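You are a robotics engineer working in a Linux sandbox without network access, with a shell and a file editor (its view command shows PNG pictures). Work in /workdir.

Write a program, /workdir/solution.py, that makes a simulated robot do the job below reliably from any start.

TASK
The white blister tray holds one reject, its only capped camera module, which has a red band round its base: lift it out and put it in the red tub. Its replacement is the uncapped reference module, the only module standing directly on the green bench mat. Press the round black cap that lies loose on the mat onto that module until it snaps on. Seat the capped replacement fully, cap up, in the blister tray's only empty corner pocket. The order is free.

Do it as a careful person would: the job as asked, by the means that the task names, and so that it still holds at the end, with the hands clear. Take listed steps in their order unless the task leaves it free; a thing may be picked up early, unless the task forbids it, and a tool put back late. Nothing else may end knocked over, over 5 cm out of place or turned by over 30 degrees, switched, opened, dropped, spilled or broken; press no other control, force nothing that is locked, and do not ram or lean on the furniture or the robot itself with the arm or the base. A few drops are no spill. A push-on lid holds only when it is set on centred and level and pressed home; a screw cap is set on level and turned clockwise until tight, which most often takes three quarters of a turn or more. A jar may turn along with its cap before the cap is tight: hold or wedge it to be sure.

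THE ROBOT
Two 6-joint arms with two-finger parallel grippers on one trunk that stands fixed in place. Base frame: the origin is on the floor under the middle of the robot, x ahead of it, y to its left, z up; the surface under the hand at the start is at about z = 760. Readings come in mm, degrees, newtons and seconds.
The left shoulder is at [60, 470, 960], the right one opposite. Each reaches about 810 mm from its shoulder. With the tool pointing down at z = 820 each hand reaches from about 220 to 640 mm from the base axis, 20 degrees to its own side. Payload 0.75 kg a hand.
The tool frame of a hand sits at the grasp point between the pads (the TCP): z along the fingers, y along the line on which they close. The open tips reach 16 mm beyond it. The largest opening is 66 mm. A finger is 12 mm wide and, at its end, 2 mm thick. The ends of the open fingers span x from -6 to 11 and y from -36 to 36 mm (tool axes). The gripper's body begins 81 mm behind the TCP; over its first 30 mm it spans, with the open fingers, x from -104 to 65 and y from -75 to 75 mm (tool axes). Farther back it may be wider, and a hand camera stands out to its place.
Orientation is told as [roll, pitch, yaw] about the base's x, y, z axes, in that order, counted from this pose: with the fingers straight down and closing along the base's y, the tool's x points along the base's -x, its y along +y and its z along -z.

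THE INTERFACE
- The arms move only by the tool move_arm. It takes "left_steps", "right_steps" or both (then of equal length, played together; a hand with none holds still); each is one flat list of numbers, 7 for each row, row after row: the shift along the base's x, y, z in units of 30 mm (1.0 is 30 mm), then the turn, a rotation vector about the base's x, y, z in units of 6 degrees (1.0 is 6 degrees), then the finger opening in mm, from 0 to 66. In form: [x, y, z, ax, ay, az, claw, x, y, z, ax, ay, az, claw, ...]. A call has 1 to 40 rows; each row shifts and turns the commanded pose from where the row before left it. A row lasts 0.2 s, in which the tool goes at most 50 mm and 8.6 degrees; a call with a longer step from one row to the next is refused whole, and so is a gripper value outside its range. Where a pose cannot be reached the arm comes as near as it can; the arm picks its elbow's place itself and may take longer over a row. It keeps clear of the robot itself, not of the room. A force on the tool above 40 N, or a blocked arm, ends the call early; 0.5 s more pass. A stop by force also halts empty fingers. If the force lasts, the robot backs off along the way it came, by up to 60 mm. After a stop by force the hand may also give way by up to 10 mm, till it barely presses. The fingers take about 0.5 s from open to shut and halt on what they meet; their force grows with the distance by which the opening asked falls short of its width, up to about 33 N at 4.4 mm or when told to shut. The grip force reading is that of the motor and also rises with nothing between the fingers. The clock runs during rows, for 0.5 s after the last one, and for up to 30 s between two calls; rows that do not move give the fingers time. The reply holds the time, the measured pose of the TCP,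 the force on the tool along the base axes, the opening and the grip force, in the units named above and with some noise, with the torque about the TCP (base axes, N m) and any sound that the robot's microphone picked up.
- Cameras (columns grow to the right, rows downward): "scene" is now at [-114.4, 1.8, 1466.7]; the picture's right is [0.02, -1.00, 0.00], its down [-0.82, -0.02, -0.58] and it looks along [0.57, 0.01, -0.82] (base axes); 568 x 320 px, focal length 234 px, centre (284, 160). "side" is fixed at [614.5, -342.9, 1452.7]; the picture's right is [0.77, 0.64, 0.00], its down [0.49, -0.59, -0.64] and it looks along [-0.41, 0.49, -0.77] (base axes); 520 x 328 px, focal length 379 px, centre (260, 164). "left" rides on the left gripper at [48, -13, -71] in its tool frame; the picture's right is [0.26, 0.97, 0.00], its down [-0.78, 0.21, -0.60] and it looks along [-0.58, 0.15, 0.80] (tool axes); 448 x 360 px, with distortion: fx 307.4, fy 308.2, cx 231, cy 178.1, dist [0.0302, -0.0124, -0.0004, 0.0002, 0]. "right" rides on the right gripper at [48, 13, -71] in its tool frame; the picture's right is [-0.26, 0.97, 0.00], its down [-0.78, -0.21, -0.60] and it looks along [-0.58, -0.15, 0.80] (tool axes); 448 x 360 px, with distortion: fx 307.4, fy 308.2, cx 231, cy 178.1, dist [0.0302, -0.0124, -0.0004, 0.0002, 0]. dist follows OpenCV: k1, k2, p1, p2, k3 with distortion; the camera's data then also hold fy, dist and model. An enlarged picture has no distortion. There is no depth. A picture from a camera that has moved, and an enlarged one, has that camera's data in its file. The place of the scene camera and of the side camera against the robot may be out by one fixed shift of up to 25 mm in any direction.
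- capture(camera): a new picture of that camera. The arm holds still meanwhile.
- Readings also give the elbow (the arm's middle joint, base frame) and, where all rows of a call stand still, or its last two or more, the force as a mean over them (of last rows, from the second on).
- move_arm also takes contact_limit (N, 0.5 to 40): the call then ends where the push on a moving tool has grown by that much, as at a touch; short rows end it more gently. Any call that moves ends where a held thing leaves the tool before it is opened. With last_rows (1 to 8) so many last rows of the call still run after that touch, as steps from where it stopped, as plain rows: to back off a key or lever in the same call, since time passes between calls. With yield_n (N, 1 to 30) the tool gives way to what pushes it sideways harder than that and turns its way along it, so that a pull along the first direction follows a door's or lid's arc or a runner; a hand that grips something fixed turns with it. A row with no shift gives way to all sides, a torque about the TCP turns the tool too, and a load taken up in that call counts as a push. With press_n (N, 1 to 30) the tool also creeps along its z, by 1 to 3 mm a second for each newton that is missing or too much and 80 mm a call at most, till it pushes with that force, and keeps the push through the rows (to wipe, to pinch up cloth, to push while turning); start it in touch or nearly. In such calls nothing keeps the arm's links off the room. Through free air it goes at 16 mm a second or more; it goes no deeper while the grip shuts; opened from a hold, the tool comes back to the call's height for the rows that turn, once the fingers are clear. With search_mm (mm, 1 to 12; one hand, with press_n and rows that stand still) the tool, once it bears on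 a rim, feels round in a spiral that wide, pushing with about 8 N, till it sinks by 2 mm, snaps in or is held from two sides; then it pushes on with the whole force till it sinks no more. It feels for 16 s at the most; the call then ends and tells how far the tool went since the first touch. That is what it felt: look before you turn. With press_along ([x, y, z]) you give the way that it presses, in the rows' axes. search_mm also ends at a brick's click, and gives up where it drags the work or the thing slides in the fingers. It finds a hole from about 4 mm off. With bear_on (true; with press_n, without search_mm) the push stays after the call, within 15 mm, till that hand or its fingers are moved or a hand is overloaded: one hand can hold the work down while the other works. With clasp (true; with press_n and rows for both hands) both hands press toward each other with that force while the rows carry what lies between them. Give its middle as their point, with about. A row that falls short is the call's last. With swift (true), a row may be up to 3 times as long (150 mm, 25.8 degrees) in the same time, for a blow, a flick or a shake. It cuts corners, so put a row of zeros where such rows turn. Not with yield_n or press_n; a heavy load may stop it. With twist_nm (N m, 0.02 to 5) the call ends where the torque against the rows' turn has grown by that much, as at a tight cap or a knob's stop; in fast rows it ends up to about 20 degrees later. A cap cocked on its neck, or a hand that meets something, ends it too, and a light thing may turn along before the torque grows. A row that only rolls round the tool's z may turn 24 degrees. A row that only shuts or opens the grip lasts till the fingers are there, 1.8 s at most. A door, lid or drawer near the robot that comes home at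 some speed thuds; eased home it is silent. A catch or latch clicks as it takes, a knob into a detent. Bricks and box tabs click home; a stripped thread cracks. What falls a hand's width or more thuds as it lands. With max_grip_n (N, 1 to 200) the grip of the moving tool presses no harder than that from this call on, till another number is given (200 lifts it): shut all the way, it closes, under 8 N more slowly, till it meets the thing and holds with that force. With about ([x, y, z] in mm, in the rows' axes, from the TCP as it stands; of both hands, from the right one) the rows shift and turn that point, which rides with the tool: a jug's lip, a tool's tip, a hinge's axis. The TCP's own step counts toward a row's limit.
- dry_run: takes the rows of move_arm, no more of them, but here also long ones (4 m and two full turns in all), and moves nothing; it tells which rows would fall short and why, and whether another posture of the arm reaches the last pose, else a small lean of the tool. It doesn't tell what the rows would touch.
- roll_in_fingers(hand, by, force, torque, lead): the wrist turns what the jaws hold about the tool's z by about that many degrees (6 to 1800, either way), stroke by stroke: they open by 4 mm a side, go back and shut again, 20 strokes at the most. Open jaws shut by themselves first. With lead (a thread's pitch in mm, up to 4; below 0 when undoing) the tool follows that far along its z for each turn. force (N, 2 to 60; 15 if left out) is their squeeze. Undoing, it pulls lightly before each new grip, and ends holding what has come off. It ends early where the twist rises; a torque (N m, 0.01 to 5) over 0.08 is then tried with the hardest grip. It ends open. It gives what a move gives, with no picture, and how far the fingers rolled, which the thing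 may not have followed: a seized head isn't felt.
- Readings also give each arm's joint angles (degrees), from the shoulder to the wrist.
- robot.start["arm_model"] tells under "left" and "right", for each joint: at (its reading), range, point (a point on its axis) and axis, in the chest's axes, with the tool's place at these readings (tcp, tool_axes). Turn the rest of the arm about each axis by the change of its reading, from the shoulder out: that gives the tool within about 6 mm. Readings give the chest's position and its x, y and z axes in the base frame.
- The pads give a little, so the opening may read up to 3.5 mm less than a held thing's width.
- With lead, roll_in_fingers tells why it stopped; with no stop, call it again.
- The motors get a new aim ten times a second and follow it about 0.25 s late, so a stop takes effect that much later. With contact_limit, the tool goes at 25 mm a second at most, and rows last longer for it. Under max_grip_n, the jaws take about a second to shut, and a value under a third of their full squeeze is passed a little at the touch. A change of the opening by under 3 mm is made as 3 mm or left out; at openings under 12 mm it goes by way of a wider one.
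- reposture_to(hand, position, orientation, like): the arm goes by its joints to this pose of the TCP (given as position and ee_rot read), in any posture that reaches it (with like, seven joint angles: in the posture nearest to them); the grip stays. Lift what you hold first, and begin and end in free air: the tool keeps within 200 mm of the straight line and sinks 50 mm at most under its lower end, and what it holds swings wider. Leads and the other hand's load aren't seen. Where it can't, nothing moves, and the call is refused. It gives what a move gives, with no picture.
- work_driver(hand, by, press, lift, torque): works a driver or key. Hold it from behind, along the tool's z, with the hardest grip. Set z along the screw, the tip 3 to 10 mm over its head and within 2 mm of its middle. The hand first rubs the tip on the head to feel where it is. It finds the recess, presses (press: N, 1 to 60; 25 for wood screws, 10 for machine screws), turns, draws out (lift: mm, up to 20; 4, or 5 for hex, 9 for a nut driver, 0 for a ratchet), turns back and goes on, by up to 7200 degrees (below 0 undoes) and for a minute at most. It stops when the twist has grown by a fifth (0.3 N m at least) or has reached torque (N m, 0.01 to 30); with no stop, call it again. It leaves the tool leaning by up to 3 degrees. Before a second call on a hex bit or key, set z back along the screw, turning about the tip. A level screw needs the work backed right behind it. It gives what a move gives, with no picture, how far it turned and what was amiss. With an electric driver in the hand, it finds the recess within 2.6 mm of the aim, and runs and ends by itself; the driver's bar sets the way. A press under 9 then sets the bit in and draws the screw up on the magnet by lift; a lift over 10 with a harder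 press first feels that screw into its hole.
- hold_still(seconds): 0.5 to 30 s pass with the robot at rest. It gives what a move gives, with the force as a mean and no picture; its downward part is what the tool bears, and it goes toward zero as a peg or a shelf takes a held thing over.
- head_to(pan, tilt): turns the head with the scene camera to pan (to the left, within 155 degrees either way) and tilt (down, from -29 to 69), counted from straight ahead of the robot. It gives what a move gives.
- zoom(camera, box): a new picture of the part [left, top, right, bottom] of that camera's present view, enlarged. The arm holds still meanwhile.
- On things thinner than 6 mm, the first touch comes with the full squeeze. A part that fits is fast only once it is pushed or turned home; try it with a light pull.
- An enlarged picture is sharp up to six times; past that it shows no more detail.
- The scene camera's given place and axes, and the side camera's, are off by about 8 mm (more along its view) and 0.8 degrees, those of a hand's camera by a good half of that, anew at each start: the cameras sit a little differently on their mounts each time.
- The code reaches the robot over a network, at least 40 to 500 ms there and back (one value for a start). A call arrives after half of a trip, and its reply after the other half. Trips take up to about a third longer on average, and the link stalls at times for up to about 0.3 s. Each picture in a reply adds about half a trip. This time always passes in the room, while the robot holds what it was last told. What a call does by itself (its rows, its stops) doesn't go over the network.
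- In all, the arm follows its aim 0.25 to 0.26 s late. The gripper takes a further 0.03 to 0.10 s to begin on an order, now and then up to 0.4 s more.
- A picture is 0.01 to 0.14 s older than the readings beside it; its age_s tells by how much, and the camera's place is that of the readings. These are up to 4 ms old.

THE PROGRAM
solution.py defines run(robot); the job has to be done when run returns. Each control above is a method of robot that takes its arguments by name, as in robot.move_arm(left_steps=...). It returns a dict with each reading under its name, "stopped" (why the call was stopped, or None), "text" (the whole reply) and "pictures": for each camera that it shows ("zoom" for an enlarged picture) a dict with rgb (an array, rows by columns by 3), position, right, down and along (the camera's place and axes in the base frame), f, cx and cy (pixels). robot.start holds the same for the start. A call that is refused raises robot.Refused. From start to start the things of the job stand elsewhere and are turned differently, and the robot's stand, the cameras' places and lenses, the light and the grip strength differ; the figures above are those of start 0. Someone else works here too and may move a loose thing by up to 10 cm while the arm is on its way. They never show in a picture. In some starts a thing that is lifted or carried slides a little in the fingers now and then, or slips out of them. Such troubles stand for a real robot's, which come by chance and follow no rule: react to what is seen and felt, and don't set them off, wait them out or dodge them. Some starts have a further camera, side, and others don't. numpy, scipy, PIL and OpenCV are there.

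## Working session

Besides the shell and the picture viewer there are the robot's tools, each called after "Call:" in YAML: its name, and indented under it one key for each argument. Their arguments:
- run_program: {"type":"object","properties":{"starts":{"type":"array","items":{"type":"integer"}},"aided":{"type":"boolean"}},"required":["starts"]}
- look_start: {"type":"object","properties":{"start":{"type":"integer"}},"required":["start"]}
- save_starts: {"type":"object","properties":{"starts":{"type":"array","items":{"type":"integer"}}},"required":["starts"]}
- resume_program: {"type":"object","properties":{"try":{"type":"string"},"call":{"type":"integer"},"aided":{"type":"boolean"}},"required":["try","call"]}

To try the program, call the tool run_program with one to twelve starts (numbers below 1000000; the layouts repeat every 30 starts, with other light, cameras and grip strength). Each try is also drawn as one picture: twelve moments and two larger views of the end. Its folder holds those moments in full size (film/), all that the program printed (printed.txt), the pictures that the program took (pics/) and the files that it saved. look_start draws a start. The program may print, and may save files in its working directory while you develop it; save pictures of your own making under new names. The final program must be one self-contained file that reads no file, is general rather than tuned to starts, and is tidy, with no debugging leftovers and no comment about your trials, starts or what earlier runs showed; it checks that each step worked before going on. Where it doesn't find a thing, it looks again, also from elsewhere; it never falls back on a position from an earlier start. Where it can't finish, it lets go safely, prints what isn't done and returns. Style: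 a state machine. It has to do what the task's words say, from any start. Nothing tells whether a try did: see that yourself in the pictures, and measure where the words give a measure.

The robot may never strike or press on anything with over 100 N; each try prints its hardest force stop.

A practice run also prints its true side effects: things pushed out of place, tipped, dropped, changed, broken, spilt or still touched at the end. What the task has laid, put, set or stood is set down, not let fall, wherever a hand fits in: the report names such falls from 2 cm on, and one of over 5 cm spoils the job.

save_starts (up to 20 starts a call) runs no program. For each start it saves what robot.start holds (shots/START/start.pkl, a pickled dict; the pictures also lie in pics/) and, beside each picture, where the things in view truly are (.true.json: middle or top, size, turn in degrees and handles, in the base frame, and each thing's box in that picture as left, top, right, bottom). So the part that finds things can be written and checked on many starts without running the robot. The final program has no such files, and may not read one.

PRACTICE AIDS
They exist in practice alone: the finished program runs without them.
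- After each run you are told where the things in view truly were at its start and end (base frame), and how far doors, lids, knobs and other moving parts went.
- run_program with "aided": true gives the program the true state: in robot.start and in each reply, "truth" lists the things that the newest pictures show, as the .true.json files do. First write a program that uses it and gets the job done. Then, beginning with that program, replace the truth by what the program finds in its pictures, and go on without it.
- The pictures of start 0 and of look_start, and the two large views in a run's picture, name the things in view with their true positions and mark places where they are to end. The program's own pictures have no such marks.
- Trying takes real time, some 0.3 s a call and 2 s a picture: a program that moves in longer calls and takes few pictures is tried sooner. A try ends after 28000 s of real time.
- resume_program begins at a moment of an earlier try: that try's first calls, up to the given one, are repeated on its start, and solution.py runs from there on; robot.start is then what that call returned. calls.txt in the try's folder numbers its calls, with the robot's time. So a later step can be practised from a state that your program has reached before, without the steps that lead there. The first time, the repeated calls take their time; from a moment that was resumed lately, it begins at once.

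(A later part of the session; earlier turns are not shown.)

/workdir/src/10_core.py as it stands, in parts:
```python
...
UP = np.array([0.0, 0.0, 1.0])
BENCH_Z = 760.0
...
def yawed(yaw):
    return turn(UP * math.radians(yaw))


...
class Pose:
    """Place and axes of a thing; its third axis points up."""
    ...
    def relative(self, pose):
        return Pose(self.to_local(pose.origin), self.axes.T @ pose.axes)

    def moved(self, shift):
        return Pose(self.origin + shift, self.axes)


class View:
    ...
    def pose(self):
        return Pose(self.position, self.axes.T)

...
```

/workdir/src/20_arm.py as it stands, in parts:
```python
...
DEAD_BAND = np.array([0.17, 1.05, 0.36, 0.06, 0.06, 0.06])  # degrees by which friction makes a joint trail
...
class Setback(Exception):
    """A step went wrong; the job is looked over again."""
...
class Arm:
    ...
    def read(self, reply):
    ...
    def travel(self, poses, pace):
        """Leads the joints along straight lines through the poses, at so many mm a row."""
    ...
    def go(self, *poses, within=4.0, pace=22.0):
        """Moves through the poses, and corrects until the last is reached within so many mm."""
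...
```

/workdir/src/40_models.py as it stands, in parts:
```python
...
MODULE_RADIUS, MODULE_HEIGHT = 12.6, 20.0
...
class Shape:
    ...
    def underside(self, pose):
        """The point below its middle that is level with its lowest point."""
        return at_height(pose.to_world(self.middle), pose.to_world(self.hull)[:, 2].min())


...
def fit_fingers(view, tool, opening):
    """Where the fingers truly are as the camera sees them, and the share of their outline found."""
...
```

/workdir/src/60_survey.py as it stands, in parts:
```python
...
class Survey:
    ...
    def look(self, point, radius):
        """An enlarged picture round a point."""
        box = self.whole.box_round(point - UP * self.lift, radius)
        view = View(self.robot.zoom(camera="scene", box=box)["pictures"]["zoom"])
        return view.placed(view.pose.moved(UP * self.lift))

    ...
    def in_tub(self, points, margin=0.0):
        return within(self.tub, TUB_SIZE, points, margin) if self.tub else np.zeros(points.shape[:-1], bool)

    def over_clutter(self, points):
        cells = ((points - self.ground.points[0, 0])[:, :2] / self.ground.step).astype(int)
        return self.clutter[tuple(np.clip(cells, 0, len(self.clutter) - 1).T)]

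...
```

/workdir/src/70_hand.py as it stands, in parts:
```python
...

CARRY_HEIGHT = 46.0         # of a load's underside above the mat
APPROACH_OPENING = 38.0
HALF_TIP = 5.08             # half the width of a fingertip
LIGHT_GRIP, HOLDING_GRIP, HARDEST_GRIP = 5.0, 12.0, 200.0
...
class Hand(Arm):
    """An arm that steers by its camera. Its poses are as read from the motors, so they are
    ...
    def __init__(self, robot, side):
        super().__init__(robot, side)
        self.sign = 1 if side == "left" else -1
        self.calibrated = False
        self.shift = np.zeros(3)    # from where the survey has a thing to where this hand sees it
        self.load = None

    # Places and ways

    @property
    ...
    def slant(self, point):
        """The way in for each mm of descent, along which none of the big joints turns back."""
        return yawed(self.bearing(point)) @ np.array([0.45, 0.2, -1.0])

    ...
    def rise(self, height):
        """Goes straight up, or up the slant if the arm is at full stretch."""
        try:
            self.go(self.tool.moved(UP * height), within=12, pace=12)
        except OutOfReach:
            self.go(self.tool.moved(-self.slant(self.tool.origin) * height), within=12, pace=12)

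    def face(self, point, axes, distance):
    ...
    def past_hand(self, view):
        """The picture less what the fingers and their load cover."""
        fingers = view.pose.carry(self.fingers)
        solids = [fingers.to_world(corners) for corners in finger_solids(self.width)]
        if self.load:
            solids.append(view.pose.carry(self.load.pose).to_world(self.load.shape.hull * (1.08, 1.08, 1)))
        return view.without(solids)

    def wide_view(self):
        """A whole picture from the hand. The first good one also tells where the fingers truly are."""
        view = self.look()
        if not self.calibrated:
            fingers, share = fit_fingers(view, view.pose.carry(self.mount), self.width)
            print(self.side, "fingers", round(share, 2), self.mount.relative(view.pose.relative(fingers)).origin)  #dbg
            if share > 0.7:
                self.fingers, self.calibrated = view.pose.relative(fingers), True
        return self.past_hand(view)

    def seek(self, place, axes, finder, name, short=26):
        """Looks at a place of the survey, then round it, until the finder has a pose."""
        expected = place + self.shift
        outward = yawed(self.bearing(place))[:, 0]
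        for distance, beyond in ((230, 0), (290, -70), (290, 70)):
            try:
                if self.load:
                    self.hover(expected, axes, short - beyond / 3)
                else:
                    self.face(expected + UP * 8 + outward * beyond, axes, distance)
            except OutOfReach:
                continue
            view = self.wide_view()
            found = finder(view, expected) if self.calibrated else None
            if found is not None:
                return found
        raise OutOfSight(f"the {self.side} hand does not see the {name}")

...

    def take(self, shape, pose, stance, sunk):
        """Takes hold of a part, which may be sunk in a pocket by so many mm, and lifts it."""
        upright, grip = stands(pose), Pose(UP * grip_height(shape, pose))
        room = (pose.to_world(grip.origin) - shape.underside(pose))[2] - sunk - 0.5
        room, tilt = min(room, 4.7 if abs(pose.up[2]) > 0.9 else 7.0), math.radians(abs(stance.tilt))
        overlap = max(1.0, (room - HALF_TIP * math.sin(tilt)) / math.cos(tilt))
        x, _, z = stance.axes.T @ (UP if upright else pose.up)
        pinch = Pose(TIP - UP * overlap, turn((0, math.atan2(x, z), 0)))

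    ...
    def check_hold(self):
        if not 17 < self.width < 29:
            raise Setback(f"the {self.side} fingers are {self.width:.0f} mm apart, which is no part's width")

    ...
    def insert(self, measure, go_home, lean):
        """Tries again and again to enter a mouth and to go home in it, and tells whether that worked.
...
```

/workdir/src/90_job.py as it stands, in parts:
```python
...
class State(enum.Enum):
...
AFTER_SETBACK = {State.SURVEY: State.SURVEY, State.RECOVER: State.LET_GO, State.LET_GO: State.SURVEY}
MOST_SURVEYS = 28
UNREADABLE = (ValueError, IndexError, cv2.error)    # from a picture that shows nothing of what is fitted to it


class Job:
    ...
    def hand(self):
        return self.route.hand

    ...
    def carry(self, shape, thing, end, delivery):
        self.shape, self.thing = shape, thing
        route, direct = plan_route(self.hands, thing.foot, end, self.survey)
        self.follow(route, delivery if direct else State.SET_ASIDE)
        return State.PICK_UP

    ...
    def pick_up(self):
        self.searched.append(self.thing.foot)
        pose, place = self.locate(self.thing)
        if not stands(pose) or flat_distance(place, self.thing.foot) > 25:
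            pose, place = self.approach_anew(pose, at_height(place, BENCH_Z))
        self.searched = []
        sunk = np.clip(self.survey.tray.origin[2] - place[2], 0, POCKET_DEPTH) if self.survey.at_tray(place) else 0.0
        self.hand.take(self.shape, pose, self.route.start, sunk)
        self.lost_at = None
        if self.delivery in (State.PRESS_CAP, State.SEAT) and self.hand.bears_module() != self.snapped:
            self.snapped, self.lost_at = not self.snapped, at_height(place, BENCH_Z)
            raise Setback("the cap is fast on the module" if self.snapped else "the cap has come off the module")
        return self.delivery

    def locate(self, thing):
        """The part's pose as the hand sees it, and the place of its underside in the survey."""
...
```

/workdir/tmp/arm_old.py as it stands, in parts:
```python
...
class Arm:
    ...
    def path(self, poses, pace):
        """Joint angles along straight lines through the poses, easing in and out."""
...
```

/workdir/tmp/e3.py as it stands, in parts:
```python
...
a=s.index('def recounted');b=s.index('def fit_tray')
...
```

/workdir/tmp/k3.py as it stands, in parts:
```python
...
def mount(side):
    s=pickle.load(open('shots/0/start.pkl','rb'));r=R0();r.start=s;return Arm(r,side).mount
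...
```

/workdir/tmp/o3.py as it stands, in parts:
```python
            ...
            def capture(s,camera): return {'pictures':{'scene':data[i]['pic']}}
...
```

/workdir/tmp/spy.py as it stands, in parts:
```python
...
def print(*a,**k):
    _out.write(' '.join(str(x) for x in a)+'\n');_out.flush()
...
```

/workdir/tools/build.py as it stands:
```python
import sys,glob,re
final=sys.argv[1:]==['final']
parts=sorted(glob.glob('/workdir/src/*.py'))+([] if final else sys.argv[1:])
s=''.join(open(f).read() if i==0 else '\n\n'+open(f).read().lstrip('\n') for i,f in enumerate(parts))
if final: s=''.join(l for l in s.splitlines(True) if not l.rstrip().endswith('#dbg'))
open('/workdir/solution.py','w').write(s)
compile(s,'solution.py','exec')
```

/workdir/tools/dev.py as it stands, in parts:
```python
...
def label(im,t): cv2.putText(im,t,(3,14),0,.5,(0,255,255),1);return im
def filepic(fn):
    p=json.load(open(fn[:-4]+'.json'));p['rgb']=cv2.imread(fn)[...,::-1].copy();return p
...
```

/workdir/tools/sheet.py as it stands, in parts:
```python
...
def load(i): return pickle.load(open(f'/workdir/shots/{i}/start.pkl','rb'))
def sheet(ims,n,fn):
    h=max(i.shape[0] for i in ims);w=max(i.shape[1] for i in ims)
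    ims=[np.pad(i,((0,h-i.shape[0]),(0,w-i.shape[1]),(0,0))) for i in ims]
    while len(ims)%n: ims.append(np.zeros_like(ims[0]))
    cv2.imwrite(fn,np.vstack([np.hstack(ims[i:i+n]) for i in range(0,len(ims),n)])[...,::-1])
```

```bash
cd /workdir; grep -A3 "trv" runs/042_start29/log.txt | grep trv | cut -c1-260 | head -40; cat > solution.py <<'E'
def run(robot):
    r = robot.start
    print(r["left_position"], r["left_ee_rot"], r["left_joint angles"], r["left_force"])
    print([l for l in r["text"].split("\n") if not l.startswith(("left_", "right_", "chest"))])
E
```

```text
    trv 1 left miss [ 0.20 -0.30  8.10] skew 1.3 q [ 24.44 -27.31 130.06   1.04  76.50  -0.64] dq [-19.66 -48.65  54.12   1.09  -7.03 -44.61] err [-0.90 -0.93 -0.92  1.03  1.05 -0.94] lead0 [ 0.00  0.00  0.00  0.00  0.00  0.00]
    trv 2 right miss [-1.10  0.60  5.70] skew 1.1 q [ 24.67 -27.20 130.43   1.03  76.31  -0.51] dq [-27.83 -47.25  52.72   0.92  -6.51 -52.96] err [-0.68 -0.81 -0.53  1.03  0.85 -0.82] lead0 [ 0.00  0.00  0.00  0.00  0.00  0.00]
    trv 10 left miss [ -4.01   2.41 -10.92] skew 1.8 q [ 38.97  12.19 110.97   9.22  39.89 -23.86] dq [ 14.52  39.50 -19.09   8.18 -36.61 -23.21] err [ 0.07  1.12  0.38 -0.01  0.29 -0.24] lead0 [-0.17 -1.05  0.36  0.00  0.06 -0.06]
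    trv 13 left miss [-1.73  0.53 -1.68] skew 0.1 q [ 39.18  30.95  96.08   5.97  35.57 -22.25] dq [  0.22  18.76 -14.89  -3.25  -4.32   1.60] err [ 0.09 -0.09  0.59  0.03 -0.57 -0.00] lead0 [ 0.17  1.05 -0.36  0.06 -0.06 -0.06]
    trv 15 left miss [ 0.70  0.31 -1.14] skew 0.2 q [ 38.96  33.86  93.07   6.00  35.89 -22.30] dq [-0.23  2.92 -3.01  0.03  0.31 -0.05] err [-0.10  0.20 -0.12  0.10 -0.02  0.01] lead0 [ 0.17  1.05 -0.36 -0.06 -0.06  0.06]
    trv 25 left miss [ 0.50 -0.50 -1.90] skew 0.3 q [ 38.44  34.84  87.41   5.63  40.58 -22.50] dq [-0.03 -4.69 -1.30 -0.68  6.20  0.69] err [-0.03  0.41 -0.40  0.13  0.22 -0.33] lead0 [-0.10  1.04 -0.21  0.05  0.16  0.11]
    trv 27 left miss [ 0.45  1.93 -0.94] skew 0.9 q [45.59 49.32 59.56 -3.16 53.87  1.05] dq [  7.15  14.48 -27.85  -8.80  13.29  23.55] err [ 0.14 -0.32  0.87 -1.14 -0.74  0.71] lead0 [-0.10 -1.05 -0.36 -0.06  0.06  0.06]
    trv 29 left miss [-0.51 -0.03 -2.84] skew 0.7 q [45.50 45.01 68.05 -2.05 50.48  0.88] dq [-0.09 -4.30  8.50  1.11 -3.39 -0.17] err [ 0.01  0.54 -0.58  0.13  0.65  0.28] lead0 [ 0.17  1.05 -0.36 -0.06  0.06  0.06]
    trv 32 left miss [ 1.61 -1.41  1.76] skew 0.5 q [45.35 56.10 45.82 -1.70 60.50 -0.21] dq [ -0.15  11.09 -22.23   0.35  10.02  -1.09] err [-0.07  0.06 -0.37  0.18 -0.20 -0.26] lead0 [-0.17 -1.05  0.36  0.06 -0.06 -0.06]
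    trv 37 left miss [-1.69  0.65 -3.20] skew 0.7 q [46.15 45.53 66.37 -5.94 42.55  2.49] dq [  0.81 -10.69  20.82  -4.16 -18.10   2.76] err [ 0.11  0.26 -0.04 -0.14  0.43 -0.04] lead0 [-0.17  0.93 -0.09  0.14 -0.09  0.01]
    trv 39 left miss [ 0.67  1.03  3.81] skew 0.2 q [45.74 47.00 64.80 -5.24 42.11  1.64] dq [-0.41  1.46 -1.57  0.69 -0.44 -0.84] err [-0.10 -0.44  0.10 -0.02  0.25 -0.28] lead0 [ 0.17 -1.05  0.36 -0.06 -0.06  0.06]
    trv 49 left miss [ 0.29 -0.61 -0.67] skew 0.8 q [44.44 60.01 45.63 -0.66 54.49 -0.94] dq [ -0.98   5.97 -12.95   4.53  13.32  -2.40] err [ 0.02 -0.28  0.83 -0.02 -1.12  0.60] lead0 [-0.28  1.08 -0.77  0.24  0.40 -0.41]
    trv 54 left miss [-0.50 -0.20 -7.80] skew 0.6 q [44.55 56.80 42.24 -0.56 61.78 -1.52] dq [ 0.01 -3.30 -3.41  0.19  7.20 -0.54] err [ 0.01  0.90 -0.37  0.13 -0.04 -0.44] lead0 [-0.10 -0.05  0.17 -0.08 -0.22 -0.04]
    trv 55 left miss [ 3.70 -4.80 25.10] skew 2.2 q [ 26.13 -27.95 127.22  -0.05  78.57   1.50] dq [-18.42 -84.75  84.98   0.50  16.79   3.02] err [ 0.79 -1.56 -3.76 -0.06  3.12  1.20] lead0 [-0.10 -1.05 -0.36 -0.06  0.06 -0.06]
    trv 61 right miss [ -2.47  -3.68 -11.56] skew 1.6 q [51.08 31.15 84.84 -1.54 37.67  2.87] dq [ 26.41  58.35 -45.59  -2.57 -38.64   3.38] err [-0.08  0.85  0.41  0.18  0.33 -0.43] lead0 [-0.17 -1.05  0.36 -0.06  0.06 -0.06]
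    trv 62 right miss [ 1.63  0.72 -2.26] skew 0.4 q [51.09 30.90 83.76 -1.77 37.71  3.04] dq [ 0.01 -0.26 -1.08 -0.23  0.04  0.17] err [-0.07  0.59 -0.67 -0.04  0.37 -0.26] lead0 [ 0.17  1.05 -0.36 -0.06 -0.06 -0.06]
    trv 65 right miss [-1.12 -2.27 -1.15] skew 0.8 q [45.06 48.78 61.39  5.59 41.12 -6.40] dq [ -6.04  17.88 -22.37   7.37   3.41  -9.44] err [-0.10 -0.82  2.05  0.33 -1.83  0.05] lead0 [ 0.17 -1.05 -0.36 -0.06 -0.06  0.06]
    trv 67 right miss [-0.02  0.60 -0.54] skew 0.1 q [44.99 52.46 55.84  5.70 43.71 -6.30] dq [-0.07  3.68 -5.56  0.10  2.59  0.11] err [ 0.03  0.21 -0.33  0.03  0.21  0.02] lead0 [-0.17  1.05 -0.36  0.06  0.06 -0.06]
    trv 77 right miss [-0.40 -0.90 -9.50] skew 0.8 q [45.54 56.42 46.38  4.78 50.12 -4.41] dq [-0.03 -2.67 -2.17 -0.46  5.63  0.64] err [-0.03  1.06 -0.48 -0.02  0.22 -0.01] lead0 [-0.02  0.70  0.23 -0.00 -0.38 -0.13]
    trv 79 right miss [  0.18   1.65  14.68] skew 0.5 q [ 42.97  20.22 108.62  12.32  23.21 -14.76] dq [ -2.57 -36.20  62.25   7.54 -26.91 -10.35] err [ 0.17 -1.73 -0.50 -1.18  1.64  1.50] lead0 [-0.02 -1.05 -0.36 -0.06  0.06  0.06]
    trv 80 right miss [-0.52 -1.15  2.88] skew 0.1 q [ 42.68  21.40 109.38  13.80  21.80 -16.62] dq [-0.29  1.19  0.75  1.48 -1.41 -1.86] err [-0.12 -0.54  0.26  0.30  0.23 -0.36] lead0 [-0.17 -1.05  0.36  0.06 -0.06 -0.06]
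    trv 84 right miss [ 0.73  0.72 -2.98] skew 0.3 q [ 43.10  25.41 102.68   8.47  23.85 -12.29] dq [ 0.42  4.01 -6.70 -5.33  2.05  4.34] err [-0.08  0.48 -0.09  0.69 -0.43 -1.00] lead0 [-0.17  1.05  0.36  0.06 -0.06 -0.06]
    trv 87 right miss [-0.90  0.42 -0.58] skew 0.4 q [ 43.55  27.11 101.94   8.31  23.26 -11.79] dq [ 0.45  1.70 -0.74 -0.16 -0.59  0.49] err [ 0.10  0.11 -0.21 -0.12  0.47  0.20] lead0 [ 0.17  1.05 -0.36 -0.06  0.06  0.06]
    trv 108 right miss [ 1.90  0.00 -1.90] skew 0.6 q [44.18 26.93 98.34  5.07 25.83 -7.51] dq [ 0.02 -6.53 -1.55 -3.50  7.75  3.88] err [ 0.02  0.34 -0.08 -0.91 -0.52  1.09] lead0 [ 0.01  1.82 -0.13  0.60  1.03 -0.92]
    trv 109 right miss [  1.80   2.20  13.70] skew 1.7 q [ 25.59 -27.74 129.26   0.09  76.82   0.33] dq [-18.59 -54.68  30.93  -4.98  50.99   7.84] err [ 0.24 -1.36 -1.70  0.09  1.36  0.02] lead0 [ 0.01 -1.05 -0.36 -0.06  0.06  0.06]
    trv 115 right miss [-1.39 -1.37 -6.80] skew 1.4 q [ 50.67   7.50 122.55 -23.68  27.20  41.40] dq [ 25.07  35.24  -6.71 -23.76 -49.61  41.07] err [ 0.16  1.00 -0.20 -0.11  0.66  0.12] lead0 [-0.17 -1.05  0.36 -0.06  0.06 -0.06]
    trv 118 right miss [-1.84 -1.69 -2.94] skew 0.2 q [ 41.58  19.43 116.21 -14.29  18.07  26.47] dq [ -9.09  11.93  -6.34   9.39  -9.13 -14.93] err [-0.09  0.08  0.59  0.16 -0.59 -0.23] lead0 [ 0.17  1.05 -0.36 -0.06 -0.06  0.06]
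    trv 120 right miss [ 0.86 -0.10  0.99] skew 0.3 q [ 41.11  21.67 113.93 -13.74  17.60  25.60] dq [-0.47  2.24 -2.28  0.55 -0.47 -0.87] err [-0.24 -0.08 -0.14  1.35  0.08 -1.39] lead0 [-0.17  1.05 -0.36  0.06 -0.06 -0.06]
    trv 130 right miss [ 1.30  0.70 -0.90] skew 0.1 q [ 42.11  21.83 109.66 -13.49  21.71  26.36] dq [-0.02 -5.88 -1.28  5.87  6.81 -6.12] err [-0.02  0.30 -0.25 -0.25 -0.12  0.30] lead0 [-0.08  1.07 -0.47  1.09 -0.00 -1.33]
    trv 131 right miss [-1.50 -0.75 -3.40] skew 0.3 q [ 59.69  35.83  84.94   8.05  32.32 -10.15] dq [ 17.58  14.00 -24.73  21.53  10.62 -36.52] err [ 0.01  0.11  0.55  0.59 -0.62 -0.45] lead0 [-0.08 -1.05 -0.36  0.06  0.06 -0.06]
    trv 133 right miss [ 0.64  0.42 -2.10] skew 0.4 q [60.30 42.67 71.65  6.27 38.96 -7.96] dq [  0.60   6.84 -13.29  -1.78   6.63   2.19] err [-0.10  0.47 -0.56  0.29  0.42 -0.47] lead0 [ 0.17  1.05 -0.36  0.06  0.06 -0.06]
    trv 134 right miss [-0.08 -1.09 -1.20] skew 0.2 q [60.83 46.11 69.53  5.94 37.38 -7.32] dq [ 0.53  3.44 -2.12 -0.33 -1.57  0.64] err [-0.08 -0.03  0.27  0.21 -0.12 -0.42] lead0 [ 0.17  1.05 -0.36 -0.06  0.06  0.06]
    trv 139 right miss [ 2.10  0.50 -6.10] skew 0.5 q [61.27 45.47 64.12  4.17 43.79 -4.43] dq [-0.08 -4.19 -2.74 -1.04  7.29  1.37] err [-0.08  1.00 -0.80 -0.32  0.17  0.43] lead0 [-0.06  1.12  0.14  0.51 -0.08 -1.04]
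    trv 140 right miss [-0.20  5.80 23.10] skew 2.2 q [ 26.66 -28.51 127.98   0.13  78.36   1.69] dq [-34.61 -73.97  63.86  -4.04  34.57   6.12] err [ 1.31 -2.12 -2.98  0.14  2.90  1.38] lead0 [-0.06 -1.05 -0.36 -0.06  0.06  0.06]
```

Call:
resume_program:
  try: "037_start29"
  call: 78

```text
start 29: the program ran to its end; ended at 126 s after 0 calls; force stops 0; side effects: reference module is still touched; picture: runs/043_start29/film.png
truly, at the start (base frame, mm): red-banded reject module middle [432.0, -153.0, 771.0], turned -90.0 degrees; reject tub middle [352.0, 91.0, 777.0], turned -111.0 degrees; reference module middle [520.0, 24.0, 770.0], turned -19.0 degrees; fourth end pocket top [432.0, -86.0, 761.0], turned 90.0 degrees; round cap middle [432.0, -153.0, 778.0], turned -90.0 degrees; round cap middle [470.0, 130.0, 766.0], turned -90.0 degrees; camera module middle [432.0, -220.0, 771.0], turned 90.0 degrees; camera module middle [500.0, -120.0, 771.0], turned 90.0 degrees; camera module middle [499.0, -86.0, 771.0], turned 91.0 degrees; camera module middle [500.0, -154.0, 771.0], turned 88.0 degrees; camera module middle [466.0, -221.0, 771.0], turned 88.0 degrees; camera module middle [431.0, -255.0, 771.0], turned 89.0 degrees; camera module middle [499.0, -187.0, 771.0], turned 98.0 degrees; camera module middle [466.0, -254.0, 771.0], turned 85.0 degrees; camera module middle [534.0, -119.0, 771.0], turned 90.0 degrees; camera module middle [533.0, -86.0, 771.0], turned 89.0 degrees
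truly, at the end (base frame, mm): reject tub middle [435.0, 39.0, 777.0], turned -111.0 degrees; reference module middle [520.0, 24.0, 770.0], turned -19.0 degrees; fourth end pocket top [432.0, -86.0, 761.0], turned 90.0 degrees; round cap middle [515.0, 92.0, 766.0], turned -100.0 degrees; camera module middle [533.0, -86.0, 771.0], turned 89.0 degrees; camera module middle [499.0, -86.0, 771.0], turned 91.0 degrees; camera module middle [567.0, -86.0, 771.0], turned 85.0 degrees; camera module middle [601.0, -86.0, 771.0], turned 96.0 degrees; round cap middle [657.0, -1.0, 785.0], turned 80.0 degrees; camera module middle [657.0, -1.0, 778.0], turned 80.0 degrees; round cap middle [664.0, 34.0, 785.0], turned -150.0 degrees; camera module middle [664.0, 34.0, 778.0], turned -150.0 degrees; camera module middle [534.0, -119.0, 771.0], turned 90.0 degrees; camera module middle [500.0, -120.0, 771.0], turned 90.0 degrees; camera module middle [567.0, -120.0, 771.0], turned 90.0 degrees; camera module middle [634.0, -86.0, 771.0], turned 91.0 degrees
[522.0, 24.0, 787.6] [3.7, -15.7, -16.8] [47.4, 70.3, 0.0, 24.6, -11.6, 73.8, 33.2] [0.5, 0.1, 4.0]
['time: 125.4', "left joints allow a turn about the tool's z of: [200.0, -140.0]", 'head pan, tilt: [0.0, 49.9]']
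```

Call:
resume_program:
  try: "037_start29"
  call: 79

```text
start 29: the program ran to its end; ended at 128 s after 0 calls; force stops 0; side effects: reference module is still touched; picture: runs/044_start29/film.png
truly, at the start (base frame, mm): red-banded reject module middle [432.0, -153.0, 771.0], turned -90.0 degrees; reject tub middle [352.0, 91.0, 777.0], turned -111.0 degrees; reference module middle [520.0, 24.0, 770.0], turned -19.0 degrees; fourth end pocket top [432.0, -86.0, 761.0], turned 90.0 degrees; round cap middle [432.0, -153.0, 778.0], turned -90.0 degrees; round cap middle [470.0, 130.0, 766.0], turned -90.0 degrees; camera module middle [432.0, -220.0, 771.0], turned 90.0 degrees; camera module middle [500.0, -120.0, 771.0], turned 90.0 degrees; camera module middle [499.0, -86.0, 771.0], turned 91.0 degrees; camera module middle [500.0, -154.0, 771.0], turned 88.0 degrees; camera module middle [466.0, -221.0, 771.0], turned 88.0 degrees; camera module middle [431.0, -255.0, 771.0], turned 89.0 degrees; camera module middle [499.0, -187.0, 771.0], turned 98.0 degrees; camera module middle [466.0, -254.0, 771.0], turned 85.0 degrees; camera module middle [534.0, -119.0, 771.0], turned 90.0 degrees; camera module middle [533.0, -86.0, 771.0], turned 89.0 degrees
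truly, at the end (base frame, mm): reject tub middle [435.0, 39.0, 777.0], turned -111.0 degrees; reference module middle [517.0, 26.0, 796.0], turned -20.0 degrees; fourth end pocket top [432.0, -86.0, 761.0], turned 90.0 degrees; round cap middle [515.0, 92.0, 766.0], turned -100.0 degrees; camera module middle [533.0, -86.0, 771.0], turned 89.0 degrees; camera module middle [499.0, -86.0, 771.0], turned 91.0 degrees; camera module middle [567.0, -86.0, 771.0], turned 85.0 degrees; round cap middle [657.0, -1.0, 785.0], turned 80.0 degrees; camera module middle [601.0, -86.0, 771.0], turned 96.0 degrees; round cap middle [664.0, 34.0, 785.0], turned -150.0 degrees; camera module middle [664.0, 34.0, 778.0], turned -150.0 degrees; camera module middle [534.0, -119.0, 771.0], turned 90.0 degrees; camera module middle [500.0, -120.0, 771.0], turned 90.0 degrees; camera module middle [567.0, -120.0, 771.0], turned 90.0 degrees; camera module middle [634.0, -86.0, 771.0], turned 91.0 degrees; camera module middle [600.0, -120.0, 771.0], turned 96.0 degrees
[519.8, 25.9, 813.5] [4.4, -14.4, -17.0] [47.4, 71.7, 0.0, 16.7, -11.2, 81.6, 31.6] [-3.7, 4.3, -4.7]
['time: 127.7', "left joints allow a turn about the tool's z of: [200.0, -140.0]", 'head pan, tilt: [0.0, 49.9]']
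```

Call:
resume_program:
  try: "037_start29"
  call: 81

```text
start 29: the program ran to its end; ended at 132 s after 0 calls; force stops 0; side effects: reference module is still touched; picture: runs/045_start29/film.png
truly, at the start (base frame, mm): red-banded reject module middle [432.0, -153.0, 771.0], turned -90.0 degrees; reject tub middle [352.0, 91.0, 777.0], turned -111.0 degrees; reference module middle [520.0, 24.0, 770.0], turned -19.0 degrees; fourth end pocket top [432.0, -86.0, 761.0], turned 90.0 degrees; round cap middle [432.0, -153.0, 778.0], turned -90.0 degrees; round cap middle [470.0, 130.0, 766.0], turned -90.0 degrees; camera module middle [432.0, -220.0, 771.0], turned 90.0 degrees; camera module middle [500.0, -120.0, 771.0], turned 90.0 degrees; camera module middle [499.0, -86.0, 771.0], turned 91.0 degrees; camera module middle [500.0, -154.0, 771.0], turned 88.0 degrees; camera module middle [466.0, -221.0, 771.0], turned 88.0 degrees; camera module middle [431.0, -255.0, 771.0], turned 89.0 degrees; camera module middle [499.0, -187.0, 771.0], turned 98.0 degrees; camera module middle [466.0, -254.0, 771.0], turned 85.0 degrees; camera module middle [534.0, -119.0, 771.0], turned 90.0 degrees; camera module middle [533.0, -86.0, 771.0], turned 89.0 degrees
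truly, at the end (base frame, mm): reject tub middle [435.0, 39.0, 777.0], turned -111.0 degrees; reference module middle [519.0, 28.0, 797.0], turned -19.0 degrees; fourth end pocket top [432.0, -86.0, 761.0], turned 90.0 degrees; round cap middle [515.0, 92.0, 766.0], turned -100.0 degrees; camera module middle [533.0, -86.0, 771.0], turned 89.0 degrees; camera module middle [499.0, -86.0, 771.0], turned 91.0 degrees; camera module middle [567.0, -86.0, 771.0], turned 85.0 degrees; round cap middle [657.0, -1.0, 785.0], turned 80.0 degrees; camera module middle [657.0, -1.0, 778.0], turned 80.0 degrees; camera module middle [601.0, -86.0, 771.0], turned 96.0 degrees; round cap middle [664.0, 34.0, 785.0], turned -150.0 degrees; camera module middle [664.0, 34.0, 778.0], turned -150.0 degrees; camera module middle [534.0, -119.0, 771.0], turned 90.0 degrees; camera module middle [500.0, -120.0, 771.0], turned 90.0 degrees; camera module middle [567.0, -120.0, 771.0], turned 90.0 degrees; camera module middle [634.0, -86.0, 771.0], turned 91.0 degrees
[521.3, 27.7, 815.0] [4.6, -14.9, -16.8] [47.3, 69.8, 0.0, 20.3, -11.6, 79.6, 32.2] [-2.6, 3.9, 3.0]
['time: 131.3', "left joints allow a turn about the tool's z of: [200.0, -140.0]", 'head pan, tilt: [0.0, 49.9]']
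```

Call:
resume_program:
  try: "037_start29"
  call: 82

```text
start 29: the program ran to its end; ended at 133 s after 0 calls; force stops 0; side effects: reference module is still touched; picture: runs/046_start29/film.png
truly, at the start (base frame, mm): red-banded reject module middle [432.0, -153.0, 771.0], turned -90.0 degrees; reject tub middle [352.0, 91.0, 777.0], turned -111.0 degrees; reference module middle [520.0, 24.0, 770.0], turned -19.0 degrees; fourth end pocket top [432.0, -86.0, 761.0], turned 90.0 degrees; round cap middle [432.0, -153.0, 778.0], turned -90.0 degrees; round cap middle [470.0, 130.0, 766.0], turned -90.0 degrees; camera module middle [432.0, -220.0, 771.0], turned 90.0 degrees; camera module middle [500.0, -120.0, 771.0], turned 90.0 degrees; camera module middle [499.0, -86.0, 771.0], turned 91.0 degrees; camera module middle [500.0, -154.0, 771.0], turned 88.0 degrees; camera module middle [466.0, -221.0, 771.0], turned 88.0 degrees; camera module middle [431.0, -255.0, 771.0], turned 89.0 degrees; camera module middle [499.0, -187.0, 771.0], turned 98.0 degrees; camera module middle [466.0, -254.0, 771.0], turned 85.0 degrees; camera module middle [534.0, -119.0, 771.0], turned 90.0 degrees; camera module middle [533.0, -86.0, 771.0], turned 89.0 degrees
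truly, at the end (base frame, mm): reject tub middle [435.0, 39.0, 777.0], turned -111.0 degrees; reference module middle [522.0, 24.0, 821.0], turned -20.0 degrees; fourth end pocket top [432.0, -86.0, 761.0], turned 90.0 degrees; round cap middle [515.0, 92.0, 766.0], turned -100.0 degrees; camera module middle [533.0, -86.0, 771.0], turned 89.0 degrees; camera module middle [499.0, -86.0, 771.0], turned 91.0 degrees; camera module middle [567.0, -86.0, 771.0], turned 85.0 degrees; round cap middle [657.0, -1.0, 785.0], turned 80.0 degrees; camera module middle [657.0, -1.0, 778.0], turned 80.0 degrees; round cap middle [664.0, 34.0, 785.0], turned -150.0 degrees; camera module middle [601.0, -86.0, 771.0], turned 96.0 degrees; camera module middle [664.0, 34.0, 778.0], turned -150.0 degrees; camera module middle [534.0, -119.0, 771.0], turned 90.0 degrees; camera module middle [500.0, -120.0, 771.0], turned 90.0 degrees; camera module middle [567.0, -120.0, 771.0], turned 90.0 degrees; camera module middle [634.0, -86.0, 771.0], turned 91.0 degrees
[527.1, 19.9, 857.6] [2.4, -17.9, -16.3] [47.4, 69.4, 0.0, 13.5, -11.3, 83.1, 31.4] [-5.4, 7.2, 2.2]
['time: 132.7', 'left hand out of reach, approached as far as the arm can: row 2 (row 2: joint 2 at its end (1 is at the shoulder); short by 5.0 mm and 0.0 degrees)', "left joints allow a turn about the tool's z of: [200.0, -140.0]", 'head pan, tilt: [0.0, 49.9]']
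```

```bash
cd /workdir; cp tmp/final_037.py solution.py; python3 - <<'E'
import glob,re,numpy as np
for f in sorted(glob.glob('runs/0[23]*/log.txt')):
    if f[5:8] not in('029','030','035','036'): continue
    last=None;states=[];out=[]
    for l in open(f):
        if l.startswith('== '): states.append(l.split()[1])
        if l.startswith('TRUE'):
            m=re.search(r'rej\[\s*(-?\d+)\s+(-?\d+)\s+(-?\d+)\]',l)
            if m:
                p=np.array([int(m[1]),int(m[2])])
                if last is not None and np.linalg.norm(p-last)>1.5: out.append((round(float(np.linalg.norm(p-last))),[s for s in states if s!='SURVEY']))
                last=p
            states=[]
    if out: print(f[5:-8],out)
E
grep -n "\.rise(\|\.hover(\|set_down(" src/*
```

```text
035_start152 [(80, ['PICK_UP', 'SEAT'])]
035_start154 [(68, ['PICK_UP', 'PRESS_CAP'])]
035_start156 [(77, ['PICK_UP', 'PRESS_CAP'])]
036_start161 [(91, ['PICK_UP', 'SEAT'])]
036_start164 [(87, ['PICK_UP', 'PRESS_CAP'])]
src/70_hand.py:90:            self.rise(max(0.0, BENCH_Z + 150 - self.tool.origin[2]))
src/70_hand.py:166:                    self.hover(expected, axes, short - beyond / 3)
src/70_hand.py:291:        self.rise(CARRY_HEIGHT)
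src/70_hand.py:322:    def set_down(self, point, axes, upright):
src/70_hand.py:339:        self.rise(CARRY_HEIGHT + 12)
src/70_hand.py:372:            self.rise(26)
src/90_job.py:263:        self.hand.set_down(self.hand.seek_tub(self.survey.tub, axes).origin, axes, upright=False)
src/90_job.py:268:        self.hand.set_down(self.route.end.place + self.hand.shift, axes, upright=True)
src/90_job.py:284:            hand.rise(max(0.0, CARRY_HEIGHT + hand.load.ground - hand.load.shape.underside(hand.held)[2]))
```

```bash
cd /workdir; python3 - <<'E'
import sys;sys.path.insert(0,'tools');from ed import sub
sub('src/70_hand.py',
('''        self.calibrated = False
        self.shift = np.zeros(3)    # from where the survey has a thing to where this hand sees it
        self.load = None
''','''        self.shift = np.zeros(3)    # from where the survey has a thing to where this hand sees it
        self.load = None
        self.finger_share = 0.0     # of the fingers' outline, in the picture that showed it best
        self.see_fingers(self.lens)
'''),
('''        """Goes straight up, or up the slant if the arm is at full stretch."""
        try:
            self.go(self.tool.moved(UP * height), within=12, pace=12)
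        except OutOfReach:
            self.go(self.tool.moved(-self.slant(self.tool.origin) * height), within=12, pace=12)
''','''        """Goes straight up, or up the slant if the arm is at full stretch. It may overshoot, but never sinks back."""
        def set_off(point):
            self.travel([Pose(point, self.tool.axes)], 12)

        top = self.tool.origin[2] + height
        for move in (set_off, self.advance, self.advance, self.advance):
            lack = top - self.tool.origin[2]
            if lack < 7:
                return
            try:
                move(self.tool.origin + UP * lack)
            except OutOfReach:
                move(self.tool.origin - self.slant(self.tool.origin) * lack)
            print("    rise", round(lack), round(self.tool.origin[2] - top), round(self.q[2]))  #dbg
        if self.tool.origin[2] < top - 15:
            raise Setback(f"the {self.side} arm does not rise")
'''),
('''    def wide_view(self):
        """A whole picture from the hand. The first good one also tells where the fingers truly are."""
        view = self.look()
        if not self.calibrated:
            fingers, share = fit_fingers(view, view.pose.carry(self.mount), self.width)
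            print(self.side, "fingers", round(share, 2), self.mount.relative(view.pose.relative(fingers)).origin)  #dbg
            if share > 0.7:
                self.fingers, self.calibrated = view.pose.relative(fingers), True
        return self.past_hand(view)
''','''    def see_fingers(self, view):
        """Notes where the fingers truly are, if this picture shows them better than any before."""
        fingers, share = fit_fingers(view, view.pose.carry(self.mount), self.width)
        print(self.side, "fingers", round(share, 2), self.mount.relative(view.pose.relative(fingers)).origin)  #dbg
        if share > self.finger_share:
            self.fingers, self.finger_share = view.pose.relative(fingers), share

    def wide_view(self):
        view = self.look()
        if not self.load and self.finger_share < 0.95:
            self.see_fingers(view)
        return self.past_hand(view)
'''),
("if self.calibrated else None","if self.finger_share > 0.7 else None"),
("            self.rise(max(0.0, BENCH_Z + 150 - self.tool.origin[2]))","            self.rise(BENCH_Z + 150 - self.tool.origin[2])"),
)
sub('src/90_job.py',
("hand.rise(max(0.0, CARRY_HEIGHT + hand.load.ground - hand.load.shape.underside(hand.held)[2]))","hand.rise(CARRY_HEIGHT + hand.load.ground - hand.load.shape.underside(hand.held)[2])"),
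('''            raise Setback("the cap is fast on the module" if self.snapped else "the cap has come off the module")
''','''            raise Setback("the cap is fast on the module" if self.snapped else "the cap has come off the module")
        if self.delivery is not State.DISCARD and self.survey.tub_between(place, self.route.end.place):
            self.hand.rise(TUB_CLEARANCE)
'''),
("MOST_SURVEYS = 28\n","MOST_SURVEYS = 28\nTUB_CLEARANCE = 14.0        # added to the height of a carry that passes over the tub\n"),
)
sub('src/60_survey.py',
('''    def over_clutter(self, points):''','''    def tub_between(self, start, end):
        return self.in_tub(np.linspace(start, end, 40), MODULE_RADIUS + 5).any()

    def over_clutter(self, points):'''))
E
for s in 21 24 26; do ls runs/037_start$s/pics | grep zoom.png | tail -3 | tr '\n' ' '; echo; done; cat runs/037_start26/printed.txt
cat > tmp/v2.py <<'E'
exec(open('/workdir/tools/dev.py').read())
ims=[]
for run in sys.argv[1:]:
    fs=sorted(glob.glob(f'runs/{run}/pics/*_zoom.png'))
    last=sorted(glob.glob(f'runs/{run}/pics/*_scene.png'))[-1]
    fs=[f for f in fs if f>last]
    for f in (fs[1],fs[-1]):
        p=filepic(f);im=np.clip(255*(p['rgb']/255.)**0.75,0,255).astype(np.uint8)
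        im=cv2.resize(im,(420,int(420*im.shape[0]/im.shape[1])),interpolation=cv2.INTER_AREA)[:240]
        ims.append(label(np.pad(im,((0,240-im.shape[0]),(0,0),(0,0))),run))
sheet(ims,4,'tmp/a.png')
E
python3 tmp/v2.py 037_start21 037_start24 037_start26 037_start29
```

```text
512_zoom.png 513_zoom.png 514_zoom.png 
222_zoom.png 223_zoom.png 224_zoom.png 
259_zoom.png 260_zoom.png 261_zoom.png 
PRESS_CAP: the cap was not heard to snap on
The job is done.
```

View /workdir/tmp/a.png

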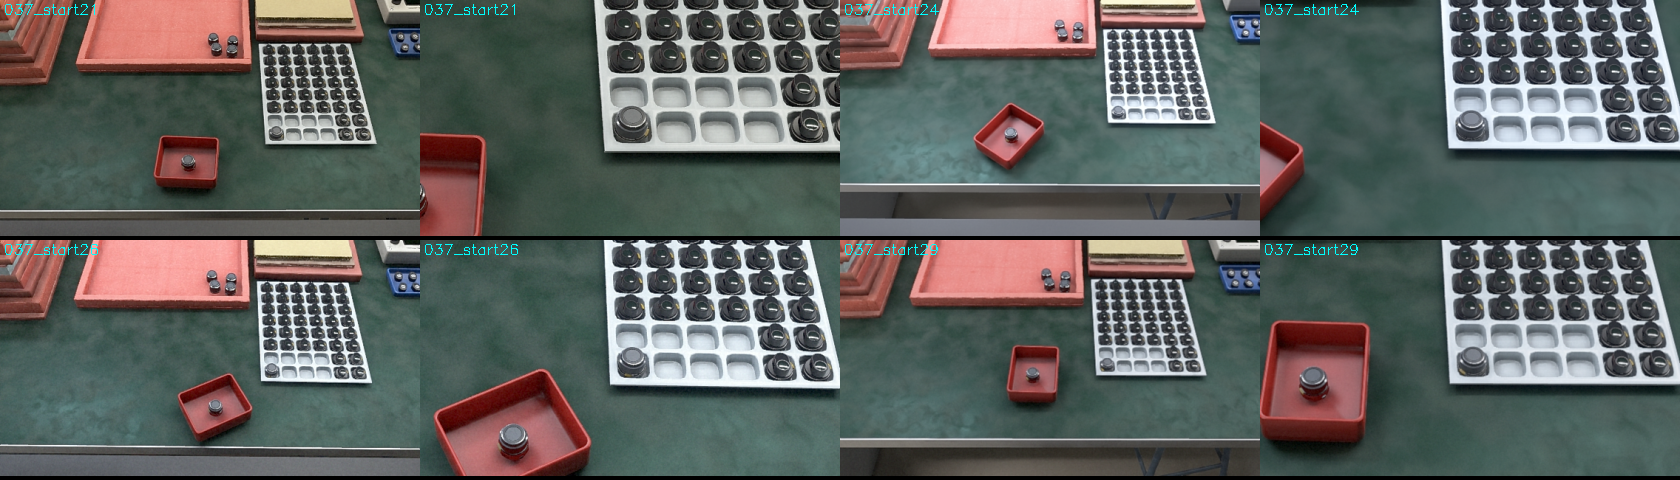

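```bash
cd /workdir; python3 - <<'E'
import pickle,json
st=pickle.load(open('shots/29/start.pkl','rb'))
open('tmp/expU.py','w').write('''
ARM=%r
def run(robot):
    now=dict(robot.start);now["arm_model"]=ARM;now["chest position"]=[0,0,960.0]
    now["pictures"]=robot.capture(camera="left")["pictures"]
    class R:
        start=now
        def __getattr__(s,n): return getattr(robot,n)
    h=Hand(R(),"left");h.opening=0.0
    h.command=h.q+DEAD_BAND*(-1,1,-1,0,1,0)
    z=h.tool.origin[2]
    h.rise(CARRY_HEIGHT);print(h.tool.origin,h.tool.origin[2]-z)
    h.rise(TUB_CLEARANCE);print(h.tool.origin,h.tool.origin[2]-z)
    h.go(Pose((439,174,z+46),yawed(-23)@h.tool.axes),within=8,pace=16);print(h.tool.origin)
'''%json.loads(json.dumps(st['arm_model'],default=lambda a:a.tolist())))
E
python3 tools/build.py tmp/expU.py
```

```text
(no output)
```

Call:
resume_program:
  try: "037_start29"
  call: 78

```text
start 29: the program ran to its end; ended at 138 s after 6 calls; force stops 0; side effects: reference module is still touched; picture: runs/047_start29/film.png
truly, at the start (base frame, mm): red-banded reject module middle [432.0, -153.0, 771.0], turned -90.0 degrees; reject tub middle [352.0, 91.0, 777.0], turned -111.0 degrees; reference module middle [520.0, 24.0, 770.0], turned -19.0 degrees; fourth end pocket top [432.0, -86.0, 761.0], turned 90.0 degrees; round cap middle [432.0, -153.0, 778.0], turned -90.0 degrees; round cap middle [470.0, 130.0, 766.0], turned -90.0 degrees; camera module middle [432.0, -220.0, 771.0], turned 90.0 degrees; camera module middle [500.0, -120.0, 771.0], turned 90.0 degrees; camera module middle [499.0, -86.0, 771.0], turned 91.0 degrees; camera module middle [500.0, -154.0, 771.0], turned 88.0 degrees; camera module middle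 [466.0, -221.0, 771.0], turned 88.0 degrees; camera module middle [431.0, -255.0, 771.0], turned 89.0 degrees; camera module middle [499.0, -187.0, 771.0], turned 98.0 degrees; camera module middle [466.0, -254.0, 771.0], turned 85.0 degrees; camera module middle [534.0, -119.0, 771.0], turned 90.0 degrees; camera module middle [533.0, -86.0, 771.0], turned 89.0 degrees
truly, at the end (base frame, mm): reject tub middle [435.0, 39.0, 777.0], turned -111.0 degrees; reference module middle [440.0, 173.0, 817.0], turned -41.0 degrees; fourth end pocket top [432.0, -86.0, 761.0], turned 90.0 degrees; round cap middle [515.0, 92.0, 766.0], turned -100.0 degrees; round cap middle [664.0, 34.0, 785.0], turned -150.0 degrees; camera module middle [664.0, 34.0, 778.0], turned -150.0 degrees; camera module middle [499.0, -86.0, 771.0], turned 91.0 degrees; round cap middle [657.0, -1.0, 785.0], turned 80.0 degrees; camera module middle [533.0, -86.0, 771.0], turned 89.0 degrees; round cap middle [698.0, 42.0, 785.0], turned -145.0 degrees; camera module middle [567.0, -86.0, 771.0], turned 85.0 degrees; camera module middle [500.0, -120.0, 771.0], turned 90.0 degrees; round cap middle [689.0, -3.0, 785.0], turned -140.0 degrees; camera module middle [431.0, -255.0, 771.0], turned 89.0 degrees; camera module middle [689.0, -3.0, 778.0], turned -140.0 degrees; camera module middle [601.0, -86.0, 771.0], turned 96.0 degrees
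left fingers 0.83 [ 5.46316364 -6.44073348  0.99538129]
    rise 46 -24 17
    adv left [-10.98638508  -4.98597712  24.5       ] [ 2.82237462  1.30916693 -2.4       ] 627
    rise 24 -2 26
[510.3  29.3 831.2] 43.60000000000002
    rise 14 38 12
[517.5  22.6 883.1] 95.5
[439.4 173.2 832.6]
```

```bash
cd /workdir; python3 - <<'E'
import sys;sys.path.insert(0,'tools');from ed import sub
sub('src/70_hand.py',
("    def take(self, shape, pose, stance, sunk):","    def take(self, shape, pose, stance, sunk, lift):"),
("        self.rise(CARRY_HEIGHT)\n        self.check_hold()","        self.rise(lift)\n        self.check_hold()"),
("CARRY_HEIGHT = 46.0         # of a load's underside above the mat\n","CARRY_HEIGHT = 46.0         # of a load's underside above the mat\nCROSSING_HEIGHT = 60.0      # the same where it is to pass over the tub\n"))
sub('src/90_job.py',
('''        if self.delivery is not State.DISCARD and self.survey.tub_between(place, self.route.end.place):
            self.hand.rise(TUB_CLEARANCE)
''',''),
("TUB_CLEARANCE = 14.0        # added to the height of a carry that passes over the tub\n",""),
('''        self.hand.take(self.shape, pose, self.route.start, sunk)
''','''        crossing = self.delivery is not State.DISCARD and self.survey.tub_between(place, self.route.end.place)
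        self.hand.take(self.shape, pose, self.route.start, sunk, CROSSING_HEIGHT if crossing else CARRY_HEIGHT)
'''))
E
python3 tools/build.py tmp/spy.py; cat tools/story.py
```

```text
import sys,re,glob
# story.py runprefix [maxlines]: short story of each run
mx=int(sys.argv[2]) if len(sys.argv)>2 else 14
for d in sorted(glob.glob('/workdir/runs/'+sys.argv[1]+'*'),key=lambda d:int(d.split('start')[-1])):
    out=[];cur=''
    for l in open(d+'/log.txt'):
        l=re.sub(r'\[ +','[',re.sub(r'  +',' ',l.rstrip())).replace('.00','')
        if l.startswith('TRUE'):
            p=re.findall(r'(\w+)(\[.*?\])/(\w+)',l);cur+=' {'+' '.join(f'{a}{b}/{c}' for a,b,c in p if c not in('0','None'))+'}'
        elif l.startswith('route'): cur+=' '+re.sub(r'route (l|r)\w+ ',r'\1',l.split(' [')[0])
        elif re.match(r'[A-Z_]+:',l): cur+=' <'+re.sub(r'the (left|right) (arm was stopped: |hand )|stopped in row.*hand\): |; the commanded.*','',l)[:75]+'>'
        elif 'heard' in l: cur+=' '+l.split('heard: ')[1][:12]
        elif l.startswith(('The job','Not done','Traceback')) or 'Error' in l: cur+=' '+l[:90]
        elif l.startswith('== SURVEY') and cur: out.append(cur.replace(' {}',''));cur=''
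    out.append(cur.replace(' {}',''))
    print('--',d.split('/')[-1],len(out));print('\n'.join(out[:mx]))
```

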